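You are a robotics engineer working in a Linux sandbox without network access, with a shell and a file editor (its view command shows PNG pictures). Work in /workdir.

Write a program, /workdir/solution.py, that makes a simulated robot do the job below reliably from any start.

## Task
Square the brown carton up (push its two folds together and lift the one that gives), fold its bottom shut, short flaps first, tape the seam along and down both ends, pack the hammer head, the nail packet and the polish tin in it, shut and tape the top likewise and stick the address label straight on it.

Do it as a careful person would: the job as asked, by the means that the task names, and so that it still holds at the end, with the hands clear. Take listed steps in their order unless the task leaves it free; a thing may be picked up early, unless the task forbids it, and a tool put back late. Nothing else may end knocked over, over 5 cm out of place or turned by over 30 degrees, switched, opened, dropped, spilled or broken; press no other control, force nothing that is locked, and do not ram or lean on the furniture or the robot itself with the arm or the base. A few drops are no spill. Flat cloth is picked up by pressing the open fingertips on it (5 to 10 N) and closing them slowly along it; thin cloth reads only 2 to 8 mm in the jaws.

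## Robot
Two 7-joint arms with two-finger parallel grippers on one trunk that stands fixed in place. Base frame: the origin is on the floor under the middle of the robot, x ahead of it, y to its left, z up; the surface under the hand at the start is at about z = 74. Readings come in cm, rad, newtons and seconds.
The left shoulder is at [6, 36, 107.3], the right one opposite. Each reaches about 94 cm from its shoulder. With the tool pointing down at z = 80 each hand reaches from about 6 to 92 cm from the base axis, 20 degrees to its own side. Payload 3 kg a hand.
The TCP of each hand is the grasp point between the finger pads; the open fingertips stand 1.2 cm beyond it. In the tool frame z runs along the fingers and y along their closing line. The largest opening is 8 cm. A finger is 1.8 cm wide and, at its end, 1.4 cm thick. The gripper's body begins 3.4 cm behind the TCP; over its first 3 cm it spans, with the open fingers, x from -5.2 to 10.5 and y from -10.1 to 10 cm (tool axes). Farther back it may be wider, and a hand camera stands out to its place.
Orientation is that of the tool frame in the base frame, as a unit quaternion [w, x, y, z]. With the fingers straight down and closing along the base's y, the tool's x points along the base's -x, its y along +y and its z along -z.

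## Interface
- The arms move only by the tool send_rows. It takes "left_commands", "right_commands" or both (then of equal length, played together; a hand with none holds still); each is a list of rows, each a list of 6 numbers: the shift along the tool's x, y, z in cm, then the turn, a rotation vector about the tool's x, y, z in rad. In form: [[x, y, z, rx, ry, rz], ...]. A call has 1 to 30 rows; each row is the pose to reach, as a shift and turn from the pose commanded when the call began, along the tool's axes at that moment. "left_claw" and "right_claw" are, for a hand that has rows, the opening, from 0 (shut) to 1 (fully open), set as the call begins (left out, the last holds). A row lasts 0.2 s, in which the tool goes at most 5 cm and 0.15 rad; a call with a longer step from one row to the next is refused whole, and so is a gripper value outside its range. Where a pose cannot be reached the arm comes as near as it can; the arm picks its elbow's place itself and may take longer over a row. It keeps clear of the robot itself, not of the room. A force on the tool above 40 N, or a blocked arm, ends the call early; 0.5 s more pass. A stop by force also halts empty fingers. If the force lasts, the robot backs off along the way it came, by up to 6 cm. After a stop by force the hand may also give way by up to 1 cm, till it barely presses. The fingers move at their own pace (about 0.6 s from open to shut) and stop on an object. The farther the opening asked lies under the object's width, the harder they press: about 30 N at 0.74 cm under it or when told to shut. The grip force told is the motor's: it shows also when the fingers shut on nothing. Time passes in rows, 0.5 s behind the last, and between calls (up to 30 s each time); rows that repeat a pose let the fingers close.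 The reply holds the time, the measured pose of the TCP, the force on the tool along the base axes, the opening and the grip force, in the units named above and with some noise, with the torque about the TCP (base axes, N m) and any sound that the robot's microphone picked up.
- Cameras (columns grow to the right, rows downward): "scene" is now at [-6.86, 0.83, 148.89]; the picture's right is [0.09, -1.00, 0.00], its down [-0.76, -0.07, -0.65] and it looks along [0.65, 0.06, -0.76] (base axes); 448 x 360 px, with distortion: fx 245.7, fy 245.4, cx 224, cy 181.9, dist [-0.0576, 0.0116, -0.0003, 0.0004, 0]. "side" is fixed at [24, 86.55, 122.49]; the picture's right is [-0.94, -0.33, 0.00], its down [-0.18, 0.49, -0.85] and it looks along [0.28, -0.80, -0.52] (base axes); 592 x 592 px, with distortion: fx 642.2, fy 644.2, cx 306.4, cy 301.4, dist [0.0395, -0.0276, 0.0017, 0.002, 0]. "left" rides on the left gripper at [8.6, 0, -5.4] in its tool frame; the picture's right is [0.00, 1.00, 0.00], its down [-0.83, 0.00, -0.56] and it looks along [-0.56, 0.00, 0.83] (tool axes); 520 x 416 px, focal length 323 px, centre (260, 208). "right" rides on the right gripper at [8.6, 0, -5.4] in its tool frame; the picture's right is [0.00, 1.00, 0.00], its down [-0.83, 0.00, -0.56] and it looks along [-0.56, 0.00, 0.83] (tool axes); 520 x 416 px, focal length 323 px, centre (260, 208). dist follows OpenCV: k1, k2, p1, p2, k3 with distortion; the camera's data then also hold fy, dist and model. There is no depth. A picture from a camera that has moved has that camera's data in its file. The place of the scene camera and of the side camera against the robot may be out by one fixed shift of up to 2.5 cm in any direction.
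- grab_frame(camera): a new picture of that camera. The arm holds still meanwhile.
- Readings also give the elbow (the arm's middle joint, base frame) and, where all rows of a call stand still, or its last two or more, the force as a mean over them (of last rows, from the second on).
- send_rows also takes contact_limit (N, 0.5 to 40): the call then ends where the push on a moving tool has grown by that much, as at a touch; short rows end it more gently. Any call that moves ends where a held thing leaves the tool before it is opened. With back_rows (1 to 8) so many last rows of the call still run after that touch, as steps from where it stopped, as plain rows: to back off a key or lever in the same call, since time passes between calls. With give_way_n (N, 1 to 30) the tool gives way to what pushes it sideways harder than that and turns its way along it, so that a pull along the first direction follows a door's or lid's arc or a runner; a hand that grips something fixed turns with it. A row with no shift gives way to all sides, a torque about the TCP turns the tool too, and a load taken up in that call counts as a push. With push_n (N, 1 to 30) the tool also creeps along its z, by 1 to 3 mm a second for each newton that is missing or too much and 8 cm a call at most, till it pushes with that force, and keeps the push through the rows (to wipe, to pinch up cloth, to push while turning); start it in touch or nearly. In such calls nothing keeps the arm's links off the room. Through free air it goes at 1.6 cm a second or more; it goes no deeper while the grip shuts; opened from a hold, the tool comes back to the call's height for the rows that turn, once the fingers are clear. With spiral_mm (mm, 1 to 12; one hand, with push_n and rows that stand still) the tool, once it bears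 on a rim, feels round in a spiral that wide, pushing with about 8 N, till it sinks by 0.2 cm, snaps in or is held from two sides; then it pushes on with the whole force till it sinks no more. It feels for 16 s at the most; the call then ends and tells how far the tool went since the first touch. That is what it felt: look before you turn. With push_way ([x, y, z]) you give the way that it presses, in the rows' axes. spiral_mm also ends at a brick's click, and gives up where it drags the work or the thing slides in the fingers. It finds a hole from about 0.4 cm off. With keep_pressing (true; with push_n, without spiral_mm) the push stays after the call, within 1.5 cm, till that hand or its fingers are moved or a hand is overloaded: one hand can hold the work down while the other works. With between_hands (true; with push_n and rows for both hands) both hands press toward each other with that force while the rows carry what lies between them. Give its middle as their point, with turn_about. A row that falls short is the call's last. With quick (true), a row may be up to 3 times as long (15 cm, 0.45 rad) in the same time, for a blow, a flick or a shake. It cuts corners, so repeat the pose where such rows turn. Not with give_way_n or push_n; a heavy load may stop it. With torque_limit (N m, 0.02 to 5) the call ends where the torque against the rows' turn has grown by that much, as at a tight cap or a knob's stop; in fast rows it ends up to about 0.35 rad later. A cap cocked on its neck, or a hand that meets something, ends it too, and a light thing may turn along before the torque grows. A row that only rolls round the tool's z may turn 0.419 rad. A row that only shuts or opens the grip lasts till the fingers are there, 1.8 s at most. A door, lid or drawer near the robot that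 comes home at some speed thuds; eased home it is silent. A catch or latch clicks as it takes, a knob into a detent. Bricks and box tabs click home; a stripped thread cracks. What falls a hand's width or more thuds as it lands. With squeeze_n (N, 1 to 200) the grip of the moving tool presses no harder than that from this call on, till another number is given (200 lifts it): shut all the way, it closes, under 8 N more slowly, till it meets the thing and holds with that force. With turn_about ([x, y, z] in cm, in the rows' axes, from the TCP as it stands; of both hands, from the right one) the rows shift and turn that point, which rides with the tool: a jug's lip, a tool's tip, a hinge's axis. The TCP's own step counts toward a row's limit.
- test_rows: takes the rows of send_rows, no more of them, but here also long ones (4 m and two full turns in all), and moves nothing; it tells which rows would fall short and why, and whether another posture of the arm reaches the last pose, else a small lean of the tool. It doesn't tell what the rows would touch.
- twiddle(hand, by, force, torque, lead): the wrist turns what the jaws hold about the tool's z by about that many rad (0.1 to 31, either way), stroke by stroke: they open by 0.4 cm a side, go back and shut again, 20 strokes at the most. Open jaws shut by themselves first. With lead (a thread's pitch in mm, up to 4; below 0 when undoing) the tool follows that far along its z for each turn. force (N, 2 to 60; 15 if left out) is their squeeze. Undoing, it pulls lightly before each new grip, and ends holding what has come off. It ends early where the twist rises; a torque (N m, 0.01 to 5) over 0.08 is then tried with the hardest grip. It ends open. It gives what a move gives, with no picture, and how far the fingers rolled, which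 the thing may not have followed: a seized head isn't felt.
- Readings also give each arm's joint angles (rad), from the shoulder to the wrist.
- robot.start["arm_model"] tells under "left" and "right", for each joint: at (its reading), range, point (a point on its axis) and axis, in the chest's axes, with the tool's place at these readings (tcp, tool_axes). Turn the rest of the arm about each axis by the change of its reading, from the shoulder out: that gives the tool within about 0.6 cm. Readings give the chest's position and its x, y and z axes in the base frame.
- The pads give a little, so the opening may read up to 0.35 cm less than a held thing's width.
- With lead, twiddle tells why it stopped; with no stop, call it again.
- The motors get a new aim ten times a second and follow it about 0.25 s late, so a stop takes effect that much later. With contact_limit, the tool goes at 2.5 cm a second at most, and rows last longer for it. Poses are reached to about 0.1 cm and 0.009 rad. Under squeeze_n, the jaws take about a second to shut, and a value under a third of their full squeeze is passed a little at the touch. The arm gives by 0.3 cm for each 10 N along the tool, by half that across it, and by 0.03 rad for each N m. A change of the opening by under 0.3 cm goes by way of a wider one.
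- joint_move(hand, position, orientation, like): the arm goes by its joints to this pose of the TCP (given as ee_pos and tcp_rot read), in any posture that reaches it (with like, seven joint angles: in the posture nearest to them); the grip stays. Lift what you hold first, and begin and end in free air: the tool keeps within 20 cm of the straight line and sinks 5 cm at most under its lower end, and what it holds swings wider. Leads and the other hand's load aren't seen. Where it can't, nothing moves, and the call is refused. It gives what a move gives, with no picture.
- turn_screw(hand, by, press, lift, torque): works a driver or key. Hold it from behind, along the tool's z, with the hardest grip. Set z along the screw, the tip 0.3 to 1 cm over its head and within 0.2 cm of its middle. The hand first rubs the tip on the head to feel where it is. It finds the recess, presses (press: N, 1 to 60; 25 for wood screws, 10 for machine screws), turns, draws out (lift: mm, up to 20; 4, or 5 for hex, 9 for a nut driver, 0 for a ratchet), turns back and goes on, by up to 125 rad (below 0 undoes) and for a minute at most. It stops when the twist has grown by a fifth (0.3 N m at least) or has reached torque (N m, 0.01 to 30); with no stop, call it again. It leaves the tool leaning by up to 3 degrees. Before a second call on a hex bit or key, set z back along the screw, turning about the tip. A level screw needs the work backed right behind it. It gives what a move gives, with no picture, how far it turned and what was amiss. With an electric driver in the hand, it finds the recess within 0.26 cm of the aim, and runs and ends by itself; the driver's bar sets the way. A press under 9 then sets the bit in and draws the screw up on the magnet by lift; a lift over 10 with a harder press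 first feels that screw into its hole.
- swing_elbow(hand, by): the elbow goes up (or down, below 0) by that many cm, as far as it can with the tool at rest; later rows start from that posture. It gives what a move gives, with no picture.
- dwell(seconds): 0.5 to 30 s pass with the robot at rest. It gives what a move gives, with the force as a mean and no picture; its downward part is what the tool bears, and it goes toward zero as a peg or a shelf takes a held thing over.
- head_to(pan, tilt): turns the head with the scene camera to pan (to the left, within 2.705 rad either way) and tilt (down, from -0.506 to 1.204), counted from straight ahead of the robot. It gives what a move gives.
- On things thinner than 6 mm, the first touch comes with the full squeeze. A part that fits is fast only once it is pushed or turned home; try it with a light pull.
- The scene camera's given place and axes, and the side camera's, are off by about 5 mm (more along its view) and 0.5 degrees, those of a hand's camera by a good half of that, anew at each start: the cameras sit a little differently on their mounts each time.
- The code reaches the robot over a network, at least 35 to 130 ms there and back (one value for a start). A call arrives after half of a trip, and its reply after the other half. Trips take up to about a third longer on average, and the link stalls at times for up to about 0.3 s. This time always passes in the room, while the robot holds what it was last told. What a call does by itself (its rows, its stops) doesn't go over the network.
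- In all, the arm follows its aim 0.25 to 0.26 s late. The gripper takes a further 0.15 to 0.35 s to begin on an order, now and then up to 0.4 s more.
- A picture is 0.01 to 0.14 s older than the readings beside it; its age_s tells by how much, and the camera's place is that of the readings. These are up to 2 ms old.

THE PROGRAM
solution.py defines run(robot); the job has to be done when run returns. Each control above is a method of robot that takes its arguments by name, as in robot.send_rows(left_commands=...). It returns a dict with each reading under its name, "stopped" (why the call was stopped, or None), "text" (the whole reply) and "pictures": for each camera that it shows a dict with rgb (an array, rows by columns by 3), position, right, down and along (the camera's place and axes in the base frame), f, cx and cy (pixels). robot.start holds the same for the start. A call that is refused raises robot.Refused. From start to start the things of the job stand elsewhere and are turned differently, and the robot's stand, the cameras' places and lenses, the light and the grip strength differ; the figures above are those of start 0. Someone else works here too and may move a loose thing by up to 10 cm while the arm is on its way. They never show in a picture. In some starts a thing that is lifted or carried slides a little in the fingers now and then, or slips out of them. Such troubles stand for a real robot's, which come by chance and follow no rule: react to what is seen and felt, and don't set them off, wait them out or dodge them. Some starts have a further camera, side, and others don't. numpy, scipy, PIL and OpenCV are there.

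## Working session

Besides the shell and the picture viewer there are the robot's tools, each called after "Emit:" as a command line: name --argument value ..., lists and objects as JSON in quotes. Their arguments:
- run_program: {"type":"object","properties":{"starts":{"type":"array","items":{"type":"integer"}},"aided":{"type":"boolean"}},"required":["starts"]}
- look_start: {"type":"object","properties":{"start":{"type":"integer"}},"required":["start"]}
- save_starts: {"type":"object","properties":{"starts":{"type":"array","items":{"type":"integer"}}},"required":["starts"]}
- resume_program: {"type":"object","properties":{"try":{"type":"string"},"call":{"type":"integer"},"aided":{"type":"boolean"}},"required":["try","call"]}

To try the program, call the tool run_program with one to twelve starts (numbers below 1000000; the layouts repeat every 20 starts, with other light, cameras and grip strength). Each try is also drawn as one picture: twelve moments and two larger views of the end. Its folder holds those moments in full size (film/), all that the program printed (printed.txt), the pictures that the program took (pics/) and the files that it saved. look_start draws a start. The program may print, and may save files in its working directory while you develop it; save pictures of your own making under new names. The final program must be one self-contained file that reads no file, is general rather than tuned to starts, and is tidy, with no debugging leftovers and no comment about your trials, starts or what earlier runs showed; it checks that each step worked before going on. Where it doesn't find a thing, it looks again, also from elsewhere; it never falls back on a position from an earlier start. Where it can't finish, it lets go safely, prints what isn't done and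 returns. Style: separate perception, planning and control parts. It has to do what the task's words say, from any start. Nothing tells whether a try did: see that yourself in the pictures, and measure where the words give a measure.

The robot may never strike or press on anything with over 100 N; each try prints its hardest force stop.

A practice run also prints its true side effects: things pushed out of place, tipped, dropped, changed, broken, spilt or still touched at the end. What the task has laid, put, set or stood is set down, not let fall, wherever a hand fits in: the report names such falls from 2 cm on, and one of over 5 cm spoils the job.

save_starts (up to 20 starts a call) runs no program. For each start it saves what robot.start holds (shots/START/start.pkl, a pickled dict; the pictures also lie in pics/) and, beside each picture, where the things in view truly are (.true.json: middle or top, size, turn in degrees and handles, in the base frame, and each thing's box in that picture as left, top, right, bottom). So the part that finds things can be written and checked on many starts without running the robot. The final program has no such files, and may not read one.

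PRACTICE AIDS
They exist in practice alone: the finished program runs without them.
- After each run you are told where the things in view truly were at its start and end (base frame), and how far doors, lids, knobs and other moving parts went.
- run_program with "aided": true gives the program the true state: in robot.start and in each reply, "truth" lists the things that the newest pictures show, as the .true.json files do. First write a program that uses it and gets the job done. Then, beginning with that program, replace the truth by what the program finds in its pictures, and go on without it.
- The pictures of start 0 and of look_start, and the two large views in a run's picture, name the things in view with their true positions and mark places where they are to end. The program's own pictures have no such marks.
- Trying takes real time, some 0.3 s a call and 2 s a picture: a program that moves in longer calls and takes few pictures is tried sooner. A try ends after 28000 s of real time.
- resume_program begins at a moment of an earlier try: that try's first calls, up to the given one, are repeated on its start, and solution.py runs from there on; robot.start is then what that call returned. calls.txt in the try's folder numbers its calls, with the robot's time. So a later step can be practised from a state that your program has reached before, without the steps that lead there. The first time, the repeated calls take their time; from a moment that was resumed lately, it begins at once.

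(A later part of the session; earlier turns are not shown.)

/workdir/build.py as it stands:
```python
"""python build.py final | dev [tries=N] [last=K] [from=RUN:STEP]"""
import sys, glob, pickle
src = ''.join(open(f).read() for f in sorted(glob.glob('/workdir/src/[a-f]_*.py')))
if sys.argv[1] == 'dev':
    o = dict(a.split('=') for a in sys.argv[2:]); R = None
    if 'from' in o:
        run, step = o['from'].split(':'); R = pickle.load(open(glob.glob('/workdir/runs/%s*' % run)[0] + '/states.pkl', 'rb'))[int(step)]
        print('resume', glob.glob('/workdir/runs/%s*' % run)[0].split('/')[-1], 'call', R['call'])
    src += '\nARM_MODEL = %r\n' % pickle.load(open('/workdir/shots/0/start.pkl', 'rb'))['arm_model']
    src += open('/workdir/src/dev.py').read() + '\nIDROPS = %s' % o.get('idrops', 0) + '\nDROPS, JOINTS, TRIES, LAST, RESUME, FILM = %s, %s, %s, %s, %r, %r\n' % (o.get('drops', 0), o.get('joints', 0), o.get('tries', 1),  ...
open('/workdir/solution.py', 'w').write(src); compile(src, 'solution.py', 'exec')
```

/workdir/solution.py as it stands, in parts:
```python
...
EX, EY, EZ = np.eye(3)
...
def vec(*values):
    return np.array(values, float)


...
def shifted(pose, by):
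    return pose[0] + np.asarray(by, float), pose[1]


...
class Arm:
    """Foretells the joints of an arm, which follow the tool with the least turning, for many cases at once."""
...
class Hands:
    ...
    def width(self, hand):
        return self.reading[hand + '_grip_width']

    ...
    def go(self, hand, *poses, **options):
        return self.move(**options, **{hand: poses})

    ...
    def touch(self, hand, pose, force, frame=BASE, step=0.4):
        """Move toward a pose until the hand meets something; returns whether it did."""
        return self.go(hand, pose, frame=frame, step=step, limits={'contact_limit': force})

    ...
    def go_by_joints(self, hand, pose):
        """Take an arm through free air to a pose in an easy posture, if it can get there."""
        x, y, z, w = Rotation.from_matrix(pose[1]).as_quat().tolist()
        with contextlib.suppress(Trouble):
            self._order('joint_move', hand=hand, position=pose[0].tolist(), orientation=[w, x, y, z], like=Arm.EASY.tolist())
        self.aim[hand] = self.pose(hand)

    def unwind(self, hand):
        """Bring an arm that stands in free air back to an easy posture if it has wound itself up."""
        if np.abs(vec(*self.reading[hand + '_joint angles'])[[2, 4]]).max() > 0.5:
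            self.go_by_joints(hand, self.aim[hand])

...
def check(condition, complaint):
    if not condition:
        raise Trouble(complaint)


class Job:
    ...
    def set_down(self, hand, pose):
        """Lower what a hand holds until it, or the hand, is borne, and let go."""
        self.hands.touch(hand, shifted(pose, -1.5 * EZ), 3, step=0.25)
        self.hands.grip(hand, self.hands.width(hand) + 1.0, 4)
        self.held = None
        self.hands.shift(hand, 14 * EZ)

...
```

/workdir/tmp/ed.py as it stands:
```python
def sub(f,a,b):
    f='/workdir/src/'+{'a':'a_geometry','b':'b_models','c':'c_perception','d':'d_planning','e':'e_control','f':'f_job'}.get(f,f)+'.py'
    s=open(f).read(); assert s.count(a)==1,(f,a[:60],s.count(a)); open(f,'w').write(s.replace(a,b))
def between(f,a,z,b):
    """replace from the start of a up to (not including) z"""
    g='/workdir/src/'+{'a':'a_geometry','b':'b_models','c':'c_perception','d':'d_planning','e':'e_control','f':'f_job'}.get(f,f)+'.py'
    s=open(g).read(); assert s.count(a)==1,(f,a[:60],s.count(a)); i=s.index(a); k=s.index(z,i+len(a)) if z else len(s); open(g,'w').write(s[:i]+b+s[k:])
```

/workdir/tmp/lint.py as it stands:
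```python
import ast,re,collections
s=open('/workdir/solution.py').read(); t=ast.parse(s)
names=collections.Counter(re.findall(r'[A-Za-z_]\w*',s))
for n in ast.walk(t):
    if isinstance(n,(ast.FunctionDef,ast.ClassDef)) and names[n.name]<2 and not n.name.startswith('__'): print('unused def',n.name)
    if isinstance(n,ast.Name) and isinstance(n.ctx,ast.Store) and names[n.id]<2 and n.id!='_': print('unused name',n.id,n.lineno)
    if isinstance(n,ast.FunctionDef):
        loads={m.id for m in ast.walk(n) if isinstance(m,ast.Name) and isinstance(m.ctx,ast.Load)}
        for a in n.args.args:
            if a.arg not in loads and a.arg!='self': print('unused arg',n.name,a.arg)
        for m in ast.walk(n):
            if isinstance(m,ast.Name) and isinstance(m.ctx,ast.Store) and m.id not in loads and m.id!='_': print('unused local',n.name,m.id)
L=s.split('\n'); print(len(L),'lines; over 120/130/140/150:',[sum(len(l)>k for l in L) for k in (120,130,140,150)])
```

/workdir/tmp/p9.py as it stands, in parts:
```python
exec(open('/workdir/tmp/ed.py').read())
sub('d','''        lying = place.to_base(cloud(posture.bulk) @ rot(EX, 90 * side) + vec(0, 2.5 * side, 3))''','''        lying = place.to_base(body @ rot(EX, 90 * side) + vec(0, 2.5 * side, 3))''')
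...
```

```bash
cd /workdir && cat src/e_control.py && sed -n 1,222p src/f_job.py
```

```text
# ======================================================================================================
# Control
# ======================================================================================================

class Trouble(Exception):
    """A step did not go as planned."""


class Short(Trouble):
    """An arm could not reach a pose."""


class Hands:
    """Moves the two hands along lists of poses and keeps track of what they were last told."""

    ROWS_PER_CALL = 30
    STIFFNESS = 33.0        # N for each cm that a hand gives
    TWIST = 0.03            # rad that it gives for each N m

    def __init__(self, robot):
        self.robot = robot
        self.reading = robot.start
        self.aim = {hand: self.pose(hand) for hand in SIDE}

    def pose(self, hand):
        w, x, y, z = self.reading[hand + '_tcp_rot']
        return vec(*self.reading[hand + '_ee_pos']), Rotation.from_quat([x, y, z, w]).as_matrix()

    def force(self, hand):
        return vec(*self.reading[hand + '_ft_force'])

    def torque(self, hand):
        return vec(*self.reading[hand + '_ft_torque'])

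    def load(self, *hands):
        return max(np.linalg.norm(self.force(hand)) for hand in hands)

    def width(self, hand):
        return self.reading[hand + '_grip_width']

    def heard(self, sound):
        return any(sound in line for line in self.reading['text'].splitlines() if line.startswith('heard'))

    def view(self, hand):
        return View.of(hand, self.robot.grab_frame(camera=hand)['pictures'][hand])

    def wait(self, seconds):
        self._order('dwell', seconds=seconds)

    def unloaded_pose(self, hand):
        """The measured pose less what the hand gives under its load."""
        position, axes = self.pose(hand)
        if self.load(hand) < 2.5:
            return position, axes
        twist = Rotation.from_rotvec(-self.TWIST * self.torque(hand)).as_matrix()
        return position - self.force(hand) / self.STIFFNESS, twist @ axes

    def move(self, frame=BASE, step=4.5, swing=0.14, hold=1, opening=None, limits=None, **ways):
        """Move hands together through their poses (left=[...], right=[...]), given in a frame.

        step (cm) and swing (rad) bound a row, hold rows end the move, opening (cm) is set as it begins and limits go
        to send_rows. Returns whether a contact limit ended the move; any other stop raises Trouble.
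        """
        limits, corrected = limits or {}, False
        ways = {hand: [frame.pose(pose) for pose in way] for hand, way in ways.items()}
        claws = {} if opening is None else {hand + '_claw': float(np.clip(opening / FULL_OPENING, 0, 1)) for hand in ways}
        while True:
            paths = self._paths(ways, step, swing, hold)
            part = {hand: path[:self.ROWS_PER_CALL] for hand, path in paths.items()}
            rows = {hand + '_commands': self._rows(hand, poses) for hand, poses in part.items()}
            self._order('send_rows', **rows, **claws, **limits)
            stopped = self.reading['stopped']
            strayed = [hand for hand, poses in part.items() if not self._arrive(hand, poses[-1], limits.get('push_way'))]
            if stopped and 'contact_limit' in limits and 'as much as was asked' in self.reading['text']:
                return True
            if stopped:
                raise Trouble(f'a move was stopped ({stopped})')
            if strayed and (limits or corrected):
                raise Short('an arm fell short')
            if not strayed and len(paths[next(iter(paths))]) <= self.ROWS_PER_CALL:
                return False
            ways, corrected = {hand: path[self.ROWS_PER_CALL:] or path[-1:] for hand, path in paths.items()}, bool(strayed)

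    def go(self, hand, *poses, **options):
        return self.move(**options, **{hand: poses})

    def shift(self, hand, *offsets, frame=BASE, **options):
        """Move one hand by offsets from its aim, along a frame's axes."""
        return self.go(hand, *[shifted(self.aim[hand], frame.axes @ offset) for offset in offsets], **options)

    def travel(self, height, frame=BASE, opening=None, hold=1, **goals):
        """Bring hands to their goals by way of a height (base frame). Arms that get stuck try again in a better posture."""
        def ways():
            return {hand: travel_way(hand, self.aim[hand], frame.pose(goal), height) for hand, goal in goals.items()}

        try:
            self.move(opening=opening, hold=hold, **ways())
        except Short:
            in_free_air = min(self.aim[hand][0][2] for hand in goals) > height - 4
            for hand, way in ways().items():
                if in_free_air:
                    self.go_by_joints(hand, way[-2])
                else:
                    self.raise_elbow(hand)
            self.move(hold=hold, **ways())

    def grip(self, hand, opening, rows=5):
        self.go(hand, opening=opening, hold=rows)

    def touch(self, hand, pose, force, frame=BASE, step=0.4):
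        """Move toward a pose until the hand meets something; returns whether it did."""
        return self.go(hand, pose, frame=frame, step=step, limits={'contact_limit': force})

    def bear_down(self, hand, force):
        """Lower a hand onto something hard until it presses with about a force; returns whether it met anything."""
        met = self.touch(hand, shifted(self.aim[hand], -3 * EZ), 2.5, step=0.25)
        for _ in range(2 * met):
            self.shift(hand, (self.force(hand)[2] - force) / self.STIFFNESS * EZ, step=0.1, hold=3)
        return met

    def push(self, force, way=-EZ, frame=BASE, keep=False, hold=5, step=0.6, swing=0.05, **ways):
        """Go through poses, or stand, while pressing with a force; way is along the frame's axes."""
        limits = {'push_n': force, 'push_way': (self.aim[next(iter(ways))][1].T @ frame.axes @ way).tolist()}
        self.move(frame, step, swing, hold, limits={**limits, 'keep_pressing': True} if keep else limits, **ways)

    def go_by_joints(self, hand, pose):
        """Take an arm through free air to a pose in an easy posture, if it can get there."""
        x, y, z, w = Rotation.from_matrix(pose[1]).as_quat().tolist()
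        with contextlib.suppress(Trouble):
            self._order('joint_move', hand=hand, position=pose[0].tolist(), orientation=[w, x, y, z], like=Arm.EASY.tolist())
        self.aim[hand] = self.pose(hand)

    def unwind(self, hand):
        """Bring an arm that stands in free air back to an easy posture if it has wound itself up."""
        if np.abs(vec(*self.reading[hand + '_joint angles'])[[2, 4]]).max() > 0.5:
            self.go_by_joints(hand, self.aim[hand])

    def raise_elbow(self, hand):
        self._order('swing_elbow', hand=hand, by=30)

    def _order(self, control, **arguments):
        try:
            self.reading = getattr(self.robot, control)(**arguments)
        except self.robot.Refused as refusal:
            raise Trouble(f'a move was refused ({refusal})') from refusal

    def _paths(self, ways, step, swing, hold):
        paths = {hand: [] for hand in ways}
        last = {hand: self.aim[hand] for hand in ways}
        for k in range(max(len(way) for way in ways.values())):
            goal = {hand: way[k] if k < len(way) else last[hand] for hand, way in ways.items()}
            count = max(steps_needed(last[hand], goal[hand], step, swing) for hand in ways)
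            for hand in ways:
                paths[hand] += [between(last[hand], goal[hand], share) for share in np.linspace(0, 1, count + 1)[1:]]
            last = goal
        return {hand: path + [last[hand]] * hold for hand, path in paths.items()}

    def _rows(self, hand, poses):
        position, axes = self.aim[hand]
        return [(axes.T @ (p - position)).tolist() + rotation_between(axes, r).tolist() for p, r in poses]

    def _arrive(self, hand, goal, push_way):
        """Bring the aim up to date after a call, so that it does not drift; returns whether the hand came to its goal."""
        position, axes = self.unloaded_pose(hand)
        if push_way is not None:
            way = self.aim[hand][1] @ push_way
            goal = shifted(goal, way * (way @ (position - goal[0])))
        load = self.load(hand)
        arrived = (np.linalg.norm(position - goal[0]) < 0.9 + 0.03 * load
                   and np.linalg.norm(rotation_between(axes, goal[1])) < 0.06 + 0.003 * load)
        trust = 1.0 if self.reading['stopped'] or not arrived else 0.4 * (load < 2.5)
        self.aim[hand] = between(goal, (position, axes), trust)
        return arrived


# ======================================================================================================
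# The job
# ======================================================================================================

TRIES_PER_STEP = 6


def check(condition, complaint):
    if not condition:
        raise Trouble(complaint)


class Job:
    """The steps of the job, each of which looks first, acts and then checks its result."""

    def __init__(self, robot):
        self.hands = Hands(robot)
        self.first_views = [View.of(hand, picture) for hand, picture in robot.start['pictures'].items() if hand in SIDE]
        self.arms = {hand: Arm(robot.start['arm_model'][hand], vec(*robot.start['chest position'])) for hand in SIDE}
        self.cameras = self.table = self.site = self.carton = None
        self.expected = None    # the state that the carton is being brought into
        self.pinning = False    # whether the left hand is holding the flaps down
        self.places = {}        # the frame of each thing that lies on the table
        self.held = None        # the hand that carries something, that thing and the pose for putting it back
        self.seat = Seat()
        self.cut = False        # whether the tape for the present seam has been laid and cut
        self.rests = {}         # where each thing lay that was taken up and is not back yet
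        self.label_on = 'feeder'

    def steps(self):
        return [('find the things', self.survey),
                ('square the carton up', self.square_up),
                ('stand the carton on its top', self.stand_up),
                ('fold the short bottom flaps', self.fold_short_flaps),
                ('turn the seam into reach', self.spin),
                ('shut and tape the bottom', self.shut_and_tape),
                ('turn the carton upright', self.overturn),
                ('spread the long top flaps', self.splay),
                *[(f'pack the {item.name}', lambda item=item: self.pack(item)) for item in ITEMS],
                ('fold the short top flaps', self.fold_short_flaps),
                ('shut and tape the top', self.shut_and_tape),
                ('stick the label on', self.label)]

    # ---- looking

    @property
    def height(self):
        """The height at which the hands pass over the carton and the small things."""
        tops = [np.vstack(carton.bulk)[:, 2].max() for carton in (self.carton, self.expected) if carton]
        return max([TABLE_HEIGHT + FEEDER_TOP] + tops) + HEADROOM

    @property
    def free_arms(self):
        return {hand: arm for hand, arm in self.arms.items() if hand == 'right' or not self.pinning}

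    def view(self, hand):
        return self.cameras.develop(self.hands.view(hand))

    def parts(self, *leaving_out):
        """The parts of all that is on the table or will be put back on it, but for some things."""
        names = {thing.name for thing in leaving_out}
        parts = [part for thing, place in (*self.places.items(), *self.rests.items())
                 if thing.name not in names for part in place.place(thing.bulk)]
        return parts + (self.carton.bulk if self.carton and FLAT not in leaving_out else [])

    def obstacles(self, *leaving_out, also=()):
        return Obstacles([*self.parts(*leaving_out), *PEDESTALS, *also])

    def point_cameras(self, frame, poses):
        """Bring the hands that are free as near to their poses as they can get, each on its own side; returns those hands."""
        poses = {hand: pose for hand, pose in poses.items() if hand in self.free_arms}
        for hand, pose in poses.items():
            if SIDE[hand] * (self.hands.aim[hand][0] - frame.origin)[1] < -12:
                self.hands.travel(self.height, frame, **{hand: pose})
        with contextlib.suppress(Short):
            self.hands.travel(self.height, frame, FULL_OPENING, hold=3, **poses)
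        return list(poses)

    def photograph(self, viewpoints):
        middle = Frame(vec(0, 6, TABLE_HEIGHT))
        return [self.hands.view(hand) for numbers in viewpoints for hand in self.point_cameras(middle, survey_poses(*numbers))]

    def find(self, thing, views, reach=None):
        """Look for a thing in some views, within a reach of its last place or anywhere, and note where it is."""
        allowed = on_table(self.table) & (within(self.places[thing], reach) if reach else True)
        if thing in ITEMS:      # the floor is as grey as they may be
            views = [over_table(view, self.table, TABLE_HEIGHT) for view in views]
        arguments = (views, TABLE_HEIGHT, self.parts(thing), allowed)
        found = (find_feeder(*arguments) if thing is FEEDER else find_flat(*arguments, self.places.get(FLAT)) if thing is FLAT
                 else find_thing(thing, *arguments))
        if found:
            self.places[thing] = found
        return found

    def find_again(self, thing, views):
        """Look for a thing near its last place, and then all over the table."""
        found = self.find(thing, views, 14)
        for viewpoints in (SURVEY, SECOND_SURVEY):
            if not found:
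                views = views + [self.cameras.develop(view) for view in self.photograph(viewpoints)]
                found = self.find(thing, views)
        check(found, f'the {thing.name} is not to be seen')
        return found

    def look_out(self):
        """Views from opposite corners of the site, by the hands that are free."""
        hands = self.point_cameras(lookout_frame(self.site), lookout_poses())
        for hand in hands:
            self.hands.unwind(hand)
        return [self.view(hand) for hand in hands]

    def look_at_carton(self, *alternatives):
        """Find the carton as it should be now, as it was, or in one of some other states; returns the views."""
        guesses, views = [guess for guess in (self.expected, self.carton, *alternatives) if guess], self.look_out()
        known = hand_parts(self.hands.pose('left'), self.hands.width('left')) if self.pinning else ()
        found = find_carton(views, guesses, known)
        if not found:
            views += [self.cameras.develop(view) for view in self.photograph(SURVEY)]
            found = find_carton(views, guesses, known)
        check(found, 'the carton does not look as it should')
        self.carton, self.expected = found, None
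        return views

    def sees_inside(self, item):
        """Look down into the carton for an item."""
        pose = self.carton.frame.pose(viewpoint((-3, 0, 33), 0, 20))
        self.make_way('left', pose)
        self.hands.travel(self.height, opening=FULL_OPENING, hold=3, left=pose)
        inside = self.carton.frame.moved(3.5 * EZ)
        return coloured_area([self.view('left')], item.colour, inside, LENGTH / 2 - 1, WIDTH / 2 - 1) > 9

    def survey(self):
        views, wanted = list(self.first_views), (LEAFLET, FEEDER, GUN, FLAT, TIN, PACKET, HAMMER)
        for viewpoints in (SURVEY, SECOND_SURVEY):
            views += self.photograph(viewpoints)
            self.cameras, self.places = Cameras(views, TABLE_HEIGHT), {}
            developed = [self.cameras.develop(view) for view in views]
            self.table = find_table(developed, TABLE_HEIGHT)
            missing = [thing.name for thing in wanted if not self.find(thing, developed)]
            if not missing:
                break
        check(not missing, 'not found: ' + ', '.join(missing))

    def choose_site(self, work, yaws, movable):
        """Choose the best frame for some work: clear of what must stay put and, if that can be, of movable things and near
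        the carton. Returns its room (1 is ample)."""
        near = self.carton.frame if self.carton else self.places[FLAT]
        loose = [Obstacles(self.places[thing].place(thing.bulk)) for thing in movable]

        def cost(frame):
            return 0.005 * frame.gap(near) + 0.1 * sum(thing.clearance(frame.to_base(work.low_space)) < 1.3 for thing in loose)

        self.site, room = work.best_frame(self.arms, Obstacles(self.parts(FLAT, *movable)), self.table, yaws, cost)
        return room

    # ---- handling loose things

    def make_way(self, hand, goal):
        """Park the other hand if it stands near the way to a goal."""
        other, = set(SIDE) - {hand}
        if not self.pinning and SIDE[hand] * (goal[0] - self.hands.aim[other][0])[1] < 33:
            aside = np.clip(SIDE[other] * goal[0][1] + 34, 54, 68)
            self.hands.travel(self.height, **{other: (vec(44, aside * SIDE[other], TABLE_HEIGHT + 35), upright())})

    def approach(self, thing, plan, height):
        """Bring a hand over a thing until it has seen it stay in place. plan() gives the hand, its pose and maybe more."""
        for _ in range(4):
            planned = plan()
            check(planned, f'no hand gets at the {thing.name}')
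            hand, pose, *more = planned
            before = self.places[thing]
            self.make_way(hand, pose)
            over = overlooking(thing, pose, height)
            blind = thing in FALLEN or self.arms[hand].rehearse([BASE], [over])[0][0] < 0
            self.hands.travel(self.height, opening=FULL_OPENING, hold=3, **{hand: shifted(pose, height * EZ) if blind else over})
            if blind:       # one view says little about a fallen gun, and far out the camera cannot be turned down
                return planned
            period = min(thing.period, 180) if thing in ITEMS else 360
            now = self.find_again(thing, [self.view(hand)]).nearest_turn(before, period)
            if before.gap(now) < 1.2 and abs(now.yaw - before.yaw) < 10 and np.allclose(self.hands.aim[hand][0], over[0], atol=1):
                return hand, now.pose(before.local_pose(pose)), *more
        raise Trouble(f'the {thing.name} does not stay in one place')

    def grasp(self, thing):
        return plan_grasps(thing, [self.places[thing]], self.obstacles(thing), self.free_arms)[0]

    def pick_up(self, thing, height):
        """Grasp a thing on the table, after dragging it to where a hand gets at it if need be; returns that hand."""
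        def plan():
            if not self.grasp(thing):
                things = [item for item in ITEMS if item in self.places] if thing in ITEMS else [thing]
                self.clear_away(things, self.site.origin[None], self.carton.bulk)
            return self.grasp(thing)

        hand, pose = self.approach(thing, plan, height)
        self.hands.go(hand, shifted(pose, 4.5 * EZ), opening=grasp_opening(thing))
        check(not self.hands.touch(hand, pose, 6, step=0.6), f'the fingers met something beside the {thing.name}')
        self.hands.grip(hand, 0)
        check(min(grasp_width(thing), thing.size[2]) - 0.6 < self.hands.width(hand) < grasp_width(thing) + 0.6,
              f'the {thing.name} is not in the fingers')
        self.held = hand, thing, self.rests.setdefault(thing, self.places[thing]).pose(self.places[thing].local_pose(pose))
        return hand

    def set_down(self, hand, pose):
        """Lower what a hand holds until it, or the hand, is borne, and let go."""
        self.hands.touch(hand, shifted(pose, -1.5 * EZ), 3, step=0.25)
        self.hands.grip(hand, self.hands.width(hand) + 1.0, 4)
        self.held = None
        self.hands.shift(hand, 14 * EZ)

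    def put_back(self):
        hand, thing, pose = self.held
        try:
            self.hands.go(hand, shifted(pose, 18 * EZ), shifted(pose, 2.5 * EZ), hold=3)
        except Short:       # the shoulder has wound itself up
            self.hands.go_by_joints(hand, shifted(pose, 36 * EZ))
            self.hands.go(hand, shifted(pose, 18 * EZ), shifted(pose, 2.5 * EZ), step=2, hold=3)
        self.set_down(hand, pose)
        self.places[thing] = self.rests[thing]
```

```bash
cd /workdir && sed -n 470,811p src/f_job.py
```

```text
        hands.go('left', *[long_flap_poses(stance, *key)['left'] for key in ((60, 5), (30, 5), (0, 6), (-10, 8))],
                 frame=frame, step=1.0)
        hands.travel(frame.origin[2] + stance.top + 10, frame, STRADDLE_OPENING, **straddle(-10, 8))
        self.sweep(straddle, (-5, 6), (20, 5.2), (40, 5), (60, 4.5), (75, 4.2), (88, 3.8))
        self.pin()
        check(abs(frame.to_local(hands.pose('left')[0])[2] - straddle(90, 3.8)['left'][0][2]) < 0.7,
              'the long flaps do not lie flat')
        hands.shift('right', (1, -1, 3), (3, -8, 8), frame=frame)
        self.carton = replace(self.carton, bends=SHUT)

    def pin(self):
        self.hands.push(17, keep=True, left=[])
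        self.pinning = True

    # ---- taping

    def roller(self):
        """The (x, z, tilt) at which the right hand means the gun's roller to be, in the carton's frame."""
        return self.seat.roller(self.carton.frame.local_pose(self.hands.aim['right']))

    def roll(self, *keys, force=None, **options):
        """Take the roller through (x, z, tilt) keys, pressing down if a force is given."""
        poses, frame = [self.seat.pose(*key) for key in keys], self.carton.frame
        if force:
            return self.hands.push(force, frame=frame, **{'step': 0.5, 'hold': 3, **options}, right=poses)
        return self.hands.go('right', *poses, frame=frame, **{'step': 0.4, 'swing': 0.05, 'hold': 4, **options})

    def twist_gun(self, twist, key):
        """Take the roller to a key, with the hand turned on past the gun. A hanging gun slides a little as it is twisted."""
        self.seat = Seat(self.seat.slid + SLIDE * abs(twist - self.seat.twist) * cos(key[2]) ** 2, twist)
        self.roll(key)

    def drag_on_roller(self):
        return self.carton.frame.axes[:, 0] @ self.hands.force('right')

    def roll_along_wall(self, end, tilt, *heights):
        """Feel for the far (1) or the near (-1) wall and press the roller along it through some heights; returns the wall's x.

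        The wall pries the handle open in a weak grip. The hand then turns on, which wedges the handle between the pads.
        """
        def moment():
            return 100 * self.carton.frame.axes[:, 1] @ self.hands.torque('right')

        unloaded = moment()
        beyond = self.seat.pose(self.roller()[0] - 3.2 * end, heights[0], tilt)
        check(self.hands.touch('right', beyond, 2.5, self.carton.frame, 0.25), 'the roller does not meet the wall')
        touching, depth, twist = self.roller()[0], TAPE_PRESSURE * roller_give(tilt), 0.0
        for z in heights:
            for _ in range(12):
                self.twist_gun(end * twist, (touching - end * depth, z, tilt))
                by_moment = (moment() - unloaded) / self.seat.lever(tilt)[2]
                pressure = end * np.average([self.drag_on_roller(), by_moment], weights=(1, 2))
                missing = TAPE_PRESSURE - pressure
                if -1.5 < missing < 0.6 or missing > 0 and twist == MOST_TWIST:
                    break
                if missing > 0 and depth == MOST_GIVE:
                    twist = min(twist + 5 * missing, MOST_TWIST)
                else:
                    depth = min(depth + missing * roller_give(tilt), MOST_GIVE)
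            check(3.5 < pressure < 9, 'the roller does not bear on the wall')
        return touching - end * ROLLER_RADIUS

    def tape_far_end(self):
        """Roll up the far wall and over its edge; returns the edge's x."""
        top, low = self.carton.stance.top, leg_end(self.carton.stance)
        self.roll(*taping_keys(self.carton.stance)[:4], step=4, swing=0.12)
        edge = self.roll_along_wall(1, FAR_TILT, *np.linspace(low, top - 0.6, 4))
        if self.seat.twist:
            self.twist_gun(0, self.roller())
        self.roll((self.roller()[0], top + 0.5, TOP_TILT), (edge + 0.1, top + 1.3, TOP_TILT), (edge, top + 1.8, TOP_TILT))
        for x in (edge - 0.5, edge - 1.0, edge - 1.6):
            self.roll((self.roller()[0], top + 2, TOP_TILT), (x, top + 2, TOP_TILT), (x, top + 1.5, TOP_TILT), hold=1)
            self.roll((x, top + 1.5, TOP_TILT), force=7, hold=6)
            if self.drag_on_roller() < 1.8:
                return edge
        raise Trouble('the roller does not get over the far edge')

    def roll_on_top(self, x, tilt):
        """Roll along the seam; returns how much higher than it should the hand is there."""
        self.roll((x, self.roller()[1], tilt), force=7)
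        surplus = self.roller()[1] + 0.2 - ROLLER_RADIUS - self.carton.stance.top
        check(abs(self.drag_on_roller()) < 3.5 and abs(surplus) < 2, 'the roller does not run on the seam')
        return surplus

    def tape_seam(self, edge):
        """Roll to the near edge. On the way the lid tells how far the gun has slid, and the left hand moves aside."""
        self.roll_on_top(7.5, TOP_TILT)
        self.seat = Seat(self.seat.slid + self.roll_on_top(5, TOP_TILT))
        if self.carton.frame.to_local(self.hands.aim['left'][0])[1] < 3:
            self.hands.go('left', *steadying_way(self.carton.stance), frame=self.carton.frame, step=2)
            self.pin()
        self.roll_on_top(-3, -20)
        self.roll_on_top(edge + 1.2, EDGE_TILT)

    def tape_near_end(self, edge):
        """Roll off the near edge and down the wall, and tip the gun up until its blade cuts the tape."""
        top, low = self.carton.stance.top, leg_end(self.carton.stance)
        level, clear = self.roller()[1], edge - ROLLER_RADIUS - 0.8
        self.roll((edge - 0.6, level, EDGE_TILT), (clear, level, EDGE_TILT - 8), (clear, top - 1.4, NEAR_TILT))
        wall = self.roll_along_wall(-1, NEAR_TILT, top - 1.4, top - 0.7, low + 2, low + 0.3) + 0.4
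        self.roll((self.roller()[0], low + 1, -55))
        for tilt in (-45, -41, -39, -37, -35, -34, -33, -32):
            self.roll(cutting_key(wall, low + 1, tilt), step=0.5, hold=2)
            if self.hands.heard('snap'):
                break
            wall += 0.1 * (3.5 + self.drag_on_roller())
        check(self.hands.heard('snap'), 'the tape was not cut')
        self.cut, way_out = True, taping_keys(self.carton.stance)[-3:]
        self.roll(*way_out[:2], step=3, swing=0.12, hold=1)
        self.hands.unwind('right')      # close to the trunk the elbow leans out, and would wind the shoulder up from there
        self.roll(way_out[2], step=3, swing=0.12, hold=1)
        self.seat = Seat()

    def take_gun(self):
        """Pick up the gun wherever it lies, and hold it up near its own place."""
        self.pick_up(GUN, 17)
        self.hands.shift('right', 14 * EZ, step=1.0)    # slowly, since the joints of a nearly straight wrist have far to turn
        (x, y, _), axes = self.held[2]
        height = TABLE_HEIGHT + self.carton.stance.top + 13
        self.hands.travel(height, hold=3, right=(vec(min(x, 62), y, height), axes))

    def run_gun(self):
        self.look_at_carton()
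        self.take_gun()
        self.hands.raise_elbow('right')
        if self.hands.load('left') < 12:
            self.pin()
        near_edge = self.tape_far_end() - 2 * END
        self.tape_seam(near_edge)
        self.tape_near_end(near_edge)

    def return_gun(self):
        def is_back():
            return home.gap(self.places[GUN]) < 3 and abs(wrap(self.places[GUN].yaw - home.yaw)) < 15

        home = self.rests[GUN]
        if not self.held and not is_back():
            self.take_gun()
        if self.held:
            self.put_back()
            self.hands.go('right', overlooking(GUN, home.pose(GUN_GRIP), 17), opening=FULL_OPENING, hold=4)
            check(self.find(GUN, [self.view('right')], 14) and is_back(), 'the tape gun is not back in its place')
        del self.rests[GUN]

    def look_for_gun(self):
        """Find the gun anywhere on the table, and the things that it may have knocked; returns the posture in which it lies."""
        views = [self.cameras.develop(view) for view in self.photograph(SURVEY + SECOND_SURVEY)]
        tin = self.places[TIN].place(TIN.bulk) if TIN in self.places else ()
        found = find_dropped_gun((GUN, *FALLEN), views, TABLE_HEIGHT, self.parts(GUN), tin, self.table)
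        check(found, 'the tape gun is not to be seen')
        others = {thing: place for thing, place in self.places.items() if thing.name != GUN.name}
        self.places = others | dict([found])
        self.rests.pop(FLIPPED, None)
        for thing in others:
            self.find(thing, views, 14)
        return found[0]

    def turn_gun_over(self):
        """Lift the flipped gun by the end of its handle until it hangs, and lay it down the other way up."""
        hands, way = self.hands, laying_way()
        frame = plan_laying(self.rests[GUN], self.obstacles(GUN), self.table, self.arms)
        check(frame, 'there is no free place for the tape gun')
        self.make_way('right', (frame.origin,))
        self.pick_up(FLIPPED, 17)
        hands.shift('right', 28 * EZ, step=1.5)
        hands.travel(self.height + 22, frame, hold=3, right=shifted(way[0], 4 * EZ))
        hands.go('right', *way[:-1], frame=frame, step=1.2, swing=0.06)
        self.set_down('right', frame.pose(way[-1]))

    def push_gun(self, posture, plan):
        hand, pose, shift = self.approach(posture, plan, 15)
        self.hands.go(hand, shifted(pose, 6 * EZ), opening=DRAG_OPENING, hold=3)
        check(not self.hands.touch(hand, pose, 6, step=0.6), 'the fingers met something beside the tape gun')
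        self.hands.go(hand, shifted(pose, shift), step=0.8, hold=4)

    def right_gun(self):
        """Bring a dropped gun back onto its plate, in a place and at a turn at which a hand can take it."""
        def planner(plan):
            return lambda: plan(posture, self.places[posture], self.obstacles(GUN), self.table, self.arms)

        for _ in range(9):
            posture = self.look_for_gun()
            flat = posture in FLAT_POSTURES
            if flat and self.grasp(posture):
                if posture is GUN:
                    return
                self.turn_gun_over()
            elif planner(plan_freeing)():
                self.drag(posture, planner(plan_freeing))
            else:
                self.push_gun(posture, planner(plan_turning if flat else plan_toppling))
        raise Trouble('the tape gun does not come to lie on its plate')

    def shut_and_tape(self):
        if not self.cut:
            self.shut_long_flaps()
            self.run_gun()
        self.return_gun()
        if self.pinning:
            self.hands.shift('left', (0, 2, 4), frame=self.carton.frame)
        self.pinning = self.cut = False
        views = self.look_at_carton()
        ends = {SIDE[hand]: self.view(hand) for hand in self.point_cameras(self.carton.frame, end_viewpoints(self.carton.stance))}
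        legs = [taped_share([view], self.carton, end) for end, view in ends.items()]
        seam = taped_share([*views, *ends.values()], self.carton, 0)
        check(min(seam, *legs) > 0.8, 'the tape does not run along the seam and down both ends')

    # ---- packing

    def bring(self, item):
        """Carry an item into the carton and set it down there."""
        hands, frame = self.hands, self.carton.frame
        hand = self.pick_up(item, 13)
        self.make_way(hand, (frame.origin,))
        x, y, yaw = PACKING[item]
        aside = frame.to_local(hands.aim[hand][0])[1]
        height = CARRY_HEIGHT if abs(aside) > 15 else CARRY_HEIGHT + 7
        hands.travel(TABLE_HEIGHT + height, frame, **{hand: (vec(x, np.sign(aside) * 16, height), upright(yaw))})
        hands.go(hand, *[(vec(x, y, z), upright(yaw)) for z in (height, UPRIGHT.top - 1)], frame=frame, step=3, hold=3)
        check(hands.width(hand) > 2, f'the {item.name} slipped out')
        self.set_down(hand, frame.pose((vec(x, y, UPRIGHT.top - 3), upright(yaw))))

    def pack(self, item):
        if not (item in self.rests and self.sees_inside(item)):
            self.bring(item)
            check(self.sees_inside(item), f'the {item.name} is not in the carton')
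        self.look_at_carton()
        del self.places[item], self.rests[item]

    # ---- labelling

    def take_label(self):
        hands = self.hands
        self.approach(FEEDER, lambda: ('left', self.places[FEEDER].pose((vec(-4, 0, FEEDER_TOP), upright()))), 11)
        feeder, (around, held) = self.places[FEEDER], label_scoop()
        hands.travel(TABLE_HEIGHT + 20, feeder, 2.2, left=shifted(around, (-3.5, 0, 0)))
        hands.go('left', around, frame=feeder, step=0.8, hold=2)
        hands.go('left', held, frame=feeder, step=0.25, hold=3)
        hands.grip('left', 0.6)
        self.label_on = 'hand'
        hands.grip('left', 0)
        hands.shift('left', (0.3, 0, 2), (1.5, 0, 5), (2, 0, 10), frame=feeder, step=0.5, hold=2)

    def lay_label(self):
        """Stick the label's far end down. The fingers ease off before they open, or their hold on the glue would turn it."""
        hands, frame = self.hands, self.carton.frame
        hands.travel(TABLE_HEIGHT + 22, frame, left=label_laying_pose(5.9, 8))
        hands.go('left', *[label_laying_pose(*key) for key in ((6.3, 5.8), (7.2, 4.5), (7.8, 3.5))],
                 frame=frame, step=0.4, hold=2)
        if coloured_area([self.view('left')], LABEL.colour, frame.moved(LABEL_PLACE + 3 * EX), 2, 3) < 5:
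            self.label_on = 'feeder'
            raise Trouble('the label is not in the fingers')
        hands.travel(self.height, frame, DRAG_OPENING, right=shifted(label_pinning_pose(5), (0, -2, 0)))
        hands.go('right', label_pinning_pose(0.8), frame=frame, step=1.5)
        hands.push(9, keep=True, hold=10, right=[])
        hands.grip('left', 0.45, 8)
        self.label_on = 'carton'
        hands.grip('left', 1.6, 4)
        hands.shift('left', (-1, 0.5, 0), (-2.5, 1.5, 0), (-4, 4, 1), frame=frame, step=0.4)
        hands.shift('right', 4 * EZ, step=1.5)

    def smooth_label(self):
        hands, frame = self.hands, self.carton.frame
        hands.travel(self.height, lookout_frame(self.site), FULL_OPENING, left=lookout_poses()['left'])
        for x in (3.3, 1.1, -1.1, -3.3):
            hands.travel(frame.origin[2] + UPRIGHT.top + 5, frame, 1.6, right=tip_at(LABEL_PLACE + vec(x, 0, 0.6), upright()))
            hands.push(6, right=[])

    def label(self):
        if self.label_on == 'feeder':
            self.take_label()
        if self.label_on == 'hand':
            self.lay_label()
        self.smooth_label()
        views = self.look_at_carton()
        frame = self.carton.frame
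        label = find_thing(LABEL, views, frame.origin[2] + UPRIGHT.top, (), within(frame, 11))
        check(label, 'the label is not on the carton')
        check(abs(wrap(label.yaw - frame.yaw, 180)) < 5, 'the label is not straight')

    # ---- trying again

    def persist(self, name, step):
        """Try a step some times, with a recovery before each new try."""
        for tried in range(TRIES_PER_STEP):
            try:
                if tried:
                    self.recover()
                return step()
            except Trouble as trouble:
                print(f'Trying to {name}: {trouble}.')
        raise Trouble(f'all tries to {name} failed')

    def free_hand(self):
        """Put back what a hand still carries."""
        if self.held and self.hands.width(self.held[0]) > 1:
            hand = self.held[0]
            self.make_way(hand, self.hands.aim[hand])
            if self.seat.twist:
                self.twist_gun(0, self.roller())
            x, _, z = self.hands.aim[hand][0] - self.site.origin * EX
            away = np.clip(x / 6, -2, 2)
            with contextlib.suppress(Short):
                self.hands.shift(hand, (away, 0, 1), (away, 0, max(self.height + 13 - z, 9)), step=2)
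            self.put_back()
        self.held, self.seat = None, Seat()

    def let_go(self):
        """Put back what a hand still carries and draw both hands out of the work."""
        self.free_hand()
        self.pinning = False
        with contextlib.suppress(Short):
            self.hands.move(step=1.0, **{hand: [drawn_back(pose, 4)] for hand, pose in self.hands.aim.items()})

    def recover(self):
        """Let go, and see what state the carton is in. The label cannot be put back, so it is only lifted clear."""
        if self.label_on == 'hand':
            with contextlib.suppress(Short):
                self.hands.move(step=0.5, **{hand: [shifted(pose, 8 * EZ)] for hand, pose in self.hands.aim.items()})
            return
        self.let_go()
        last = self.carton or self.expected
        if last:
            states = LYING_STATES if not last.stance else (AJAR,) if last.bends == SHUT and not self.cut else ()
            self.look_at_carton(*[replace(last, bends=bends) for bends in states])
            if not self.carton.stance and self.carton.bends[0] < 12:
                self.places[FLAT], self.carton = self.carton.frame, None
        if GUN in self.rests:
            self.right_gun()


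def run(robot):
    job = Job(robot)
    steps = job.steps()
    try:
        while steps:
            job.persist(*steps[0])
            del steps[0]
    except Trouble:
        print('Not done: ' + '; '.join(name for name, _ in steps) + '.')
        with contextlib.suppress(Trouble):
            job.let_go()
```

```bash
cd /workdir && cmp solution.py bak/solution_114.py && echo same && diff -r src bak/src_114 -x __pycache__ && echo src_same; ls runs 2>/dev/null | tail -5; ls
```

```text
same
src_same
114_start392
114_start393
114_start395
114_start399
115_start381
bak
build.py
dev
pics
runs
shots
solution.py
src
start0
tmp
```

```bash
cd /workdir && cat > tmp/e116.py <<'EOF'
exec(open('/workdir/tmp/ed.py').read())
sub('f', '''        hand, thing, pose = self.held
        try:
            self.hands.go(hand, shifted(pose, 18 * EZ), shifted(pose, 2.5 * EZ), hold=3)
        except Short:       # the shoulder has wound itself up
            self.hands.go_by_joints(hand, shifted(pose, 36 * EZ))
            self.hands.go(hand, shifted(pose, 18 * EZ), shifted(pose, 2.5 * EZ), step=2, hold=3)
        self.set_down(hand, pose)
''', '''        hand, thing, pose = self.held
        over = shifted(pose, 18 * EZ), shifted(pose, 13 * EZ)
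        try:
            self.hands.go(hand, *over, hold=3)
        except Short:       # the shoulder has wound itself up
            self.hands.go_by_joints(hand, shifted(pose, 36 * EZ))
            self.hands.go(hand, *over, step=2, hold=3)
        check(self.hands.width(hand) > 1, f'the {thing.name} slipped out')
        self.hands.touch(hand, shifted(pose, 2.5 * EZ), 10, step=0.5)
        self.set_down(hand, pose)
''')
sub('f', '''        self.hands.unwind('right')      # close to the trunk the elbow leans out, and would wind the shoulder up from there
''', '''        self.hands.unwind_shoulder('right')     # close to the trunk the elbow leans out, and would wind it up from there
''')
sub('e', '''    def go_by_joints(self, hand, pose):
        """Take an arm through free air to a pose in an easy posture, if it can get there."""
''', '''    def go_by_joints(self, hand, pose, like=Arm.EASY):
        """Take an arm through free air to a pose, in a posture like a given one, if it can get there."""
''')
sub('e', 'like=Arm.EASY.tolist())', 'like=like.tolist())')
sub('e', '''        if np.abs(vec(*self.reading[hand + '_joint angles'])[[2, 4]]).max() > 0.5:
            self.go_by_joints(hand, self.aim[hand])
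''', '''        if np.abs(self.joints(hand)[[2, 4]]).max() > 0.5:
            self.go_by_joints(hand, self.aim[hand])

    def unwind_shoulder(self, hand):
        """Turn the first and third joints back against each other if they are wound up; the hand hardly moves."""
        joints = self.joints(hand)
        if abs(joints[2]) > 0.5:
            self.go_by_joints(hand, self.aim[hand], joints + 1.3 * joints[2] * vec(1, 0, -1, 0, 0, 0, 0))
''')
sub('e', '''    def heard(self, sound):
''', '''    def joints(self, hand):
        return vec(*self.reading[hand + '_joint angles'])

    def heard(self, sound):
''')
EOF
python tmp/e116.py && python build.py final && python tmp/lint.py; diff bak/solution_114.py solution.py; grep -n "def vec" -A3 solution.py; grep -n "EASY" solution.py; python -c "import solution"
```

```text
2345 lines; over 120/130/140/150: [96, 0, 0, 0]
1388a1389,1391
>     def joints(self, hand):
>         return vec(*self.reading[hand + '_joint angles'])
> 
1474,1475c1477,1478
<     def go_by_joints(self, hand, pose):
<         """Take an arm through free air to a pose in an easy posture, if it can get there."""
---
>     def go_by_joints(self, hand, pose, like=Arm.EASY):
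>         """Take an arm through free air to a pose, in a posture like a given one, if it can get there."""
1478c1481
<             self._order('joint_move', hand=hand, position=pose[0].tolist(), orientation=[w, x, y, z], like=Arm.EASY.tolist())
---
>             self._order('joint_move', hand=hand, position=pose[0].tolist(), orientation=[w, x, y, z], like=like.tolist())
1483c1486
<         if np.abs(vec(*self.reading[hand + '_joint angles'])[[2, 4]]).max() > 0.5:
---
>         if np.abs(self.joints(hand)[[2, 4]]).max() > 0.5:
1485a1489,1494
>     def unwind_shoulder(self, hand):
>         """Turn the first and third joints back against each other if they are wound up; the hand hardly moves."""
>         joints = self.joints(hand)
>         if abs(joints[2]) > 0.5:
>             self.go_by_joints(hand, self.aim[hand], joints + 1.3 * joints[2] * vec(1, 0, -1, 0, 0, 0, 0))
> 
1735a1745
>         over = shifted(pose, 18 * EZ), shifted(pose, 13 * EZ)
1737c1747
<             self.hands.go(hand, shifted(pose, 18 * EZ), shifted(pose, 2.5 * EZ), hold=3)
---
>             self.hands.go(hand, *over, hold=3)
1740c1750,1752
<             self.hands.go(hand, shifted(pose, 18 * EZ), shifted(pose, 2.5 * EZ), step=2, hold=3)
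---
>             self.hands.go(hand, *over, step=2, hold=3)
>         check(self.hands.width(hand) > 1, f'the {thing.name} slipped out')
>         self.hands.touch(hand, shifted(pose, 2.5 * EZ), 10, step=0.5)
2100c2112
<         self.hands.unwind('right')      # close to the trunk the elbow leans out, and would wind the shoulder up from there
---
>         self.hands.unwind_shoulder('right')     # close to the trunk the elbow leans out, and would wind it up from there
29:def vec(*values):
30-    return np.array(values, float)
31-
32-
205:    EASY = vec(0.0, -0.3, 0.0, 2.3, 0.0, 1.05, -0.7)
221:        joints = np.tile(self.EASY, (len(frames), 1))
223:        joints[:, 6] = self.EASY[6] + wrap(joints[:, 6] - self.EASY[6], 2 * np.pi)
1477:    def go_by_joints(self, hand, pose, like=Arm.EASY):
```

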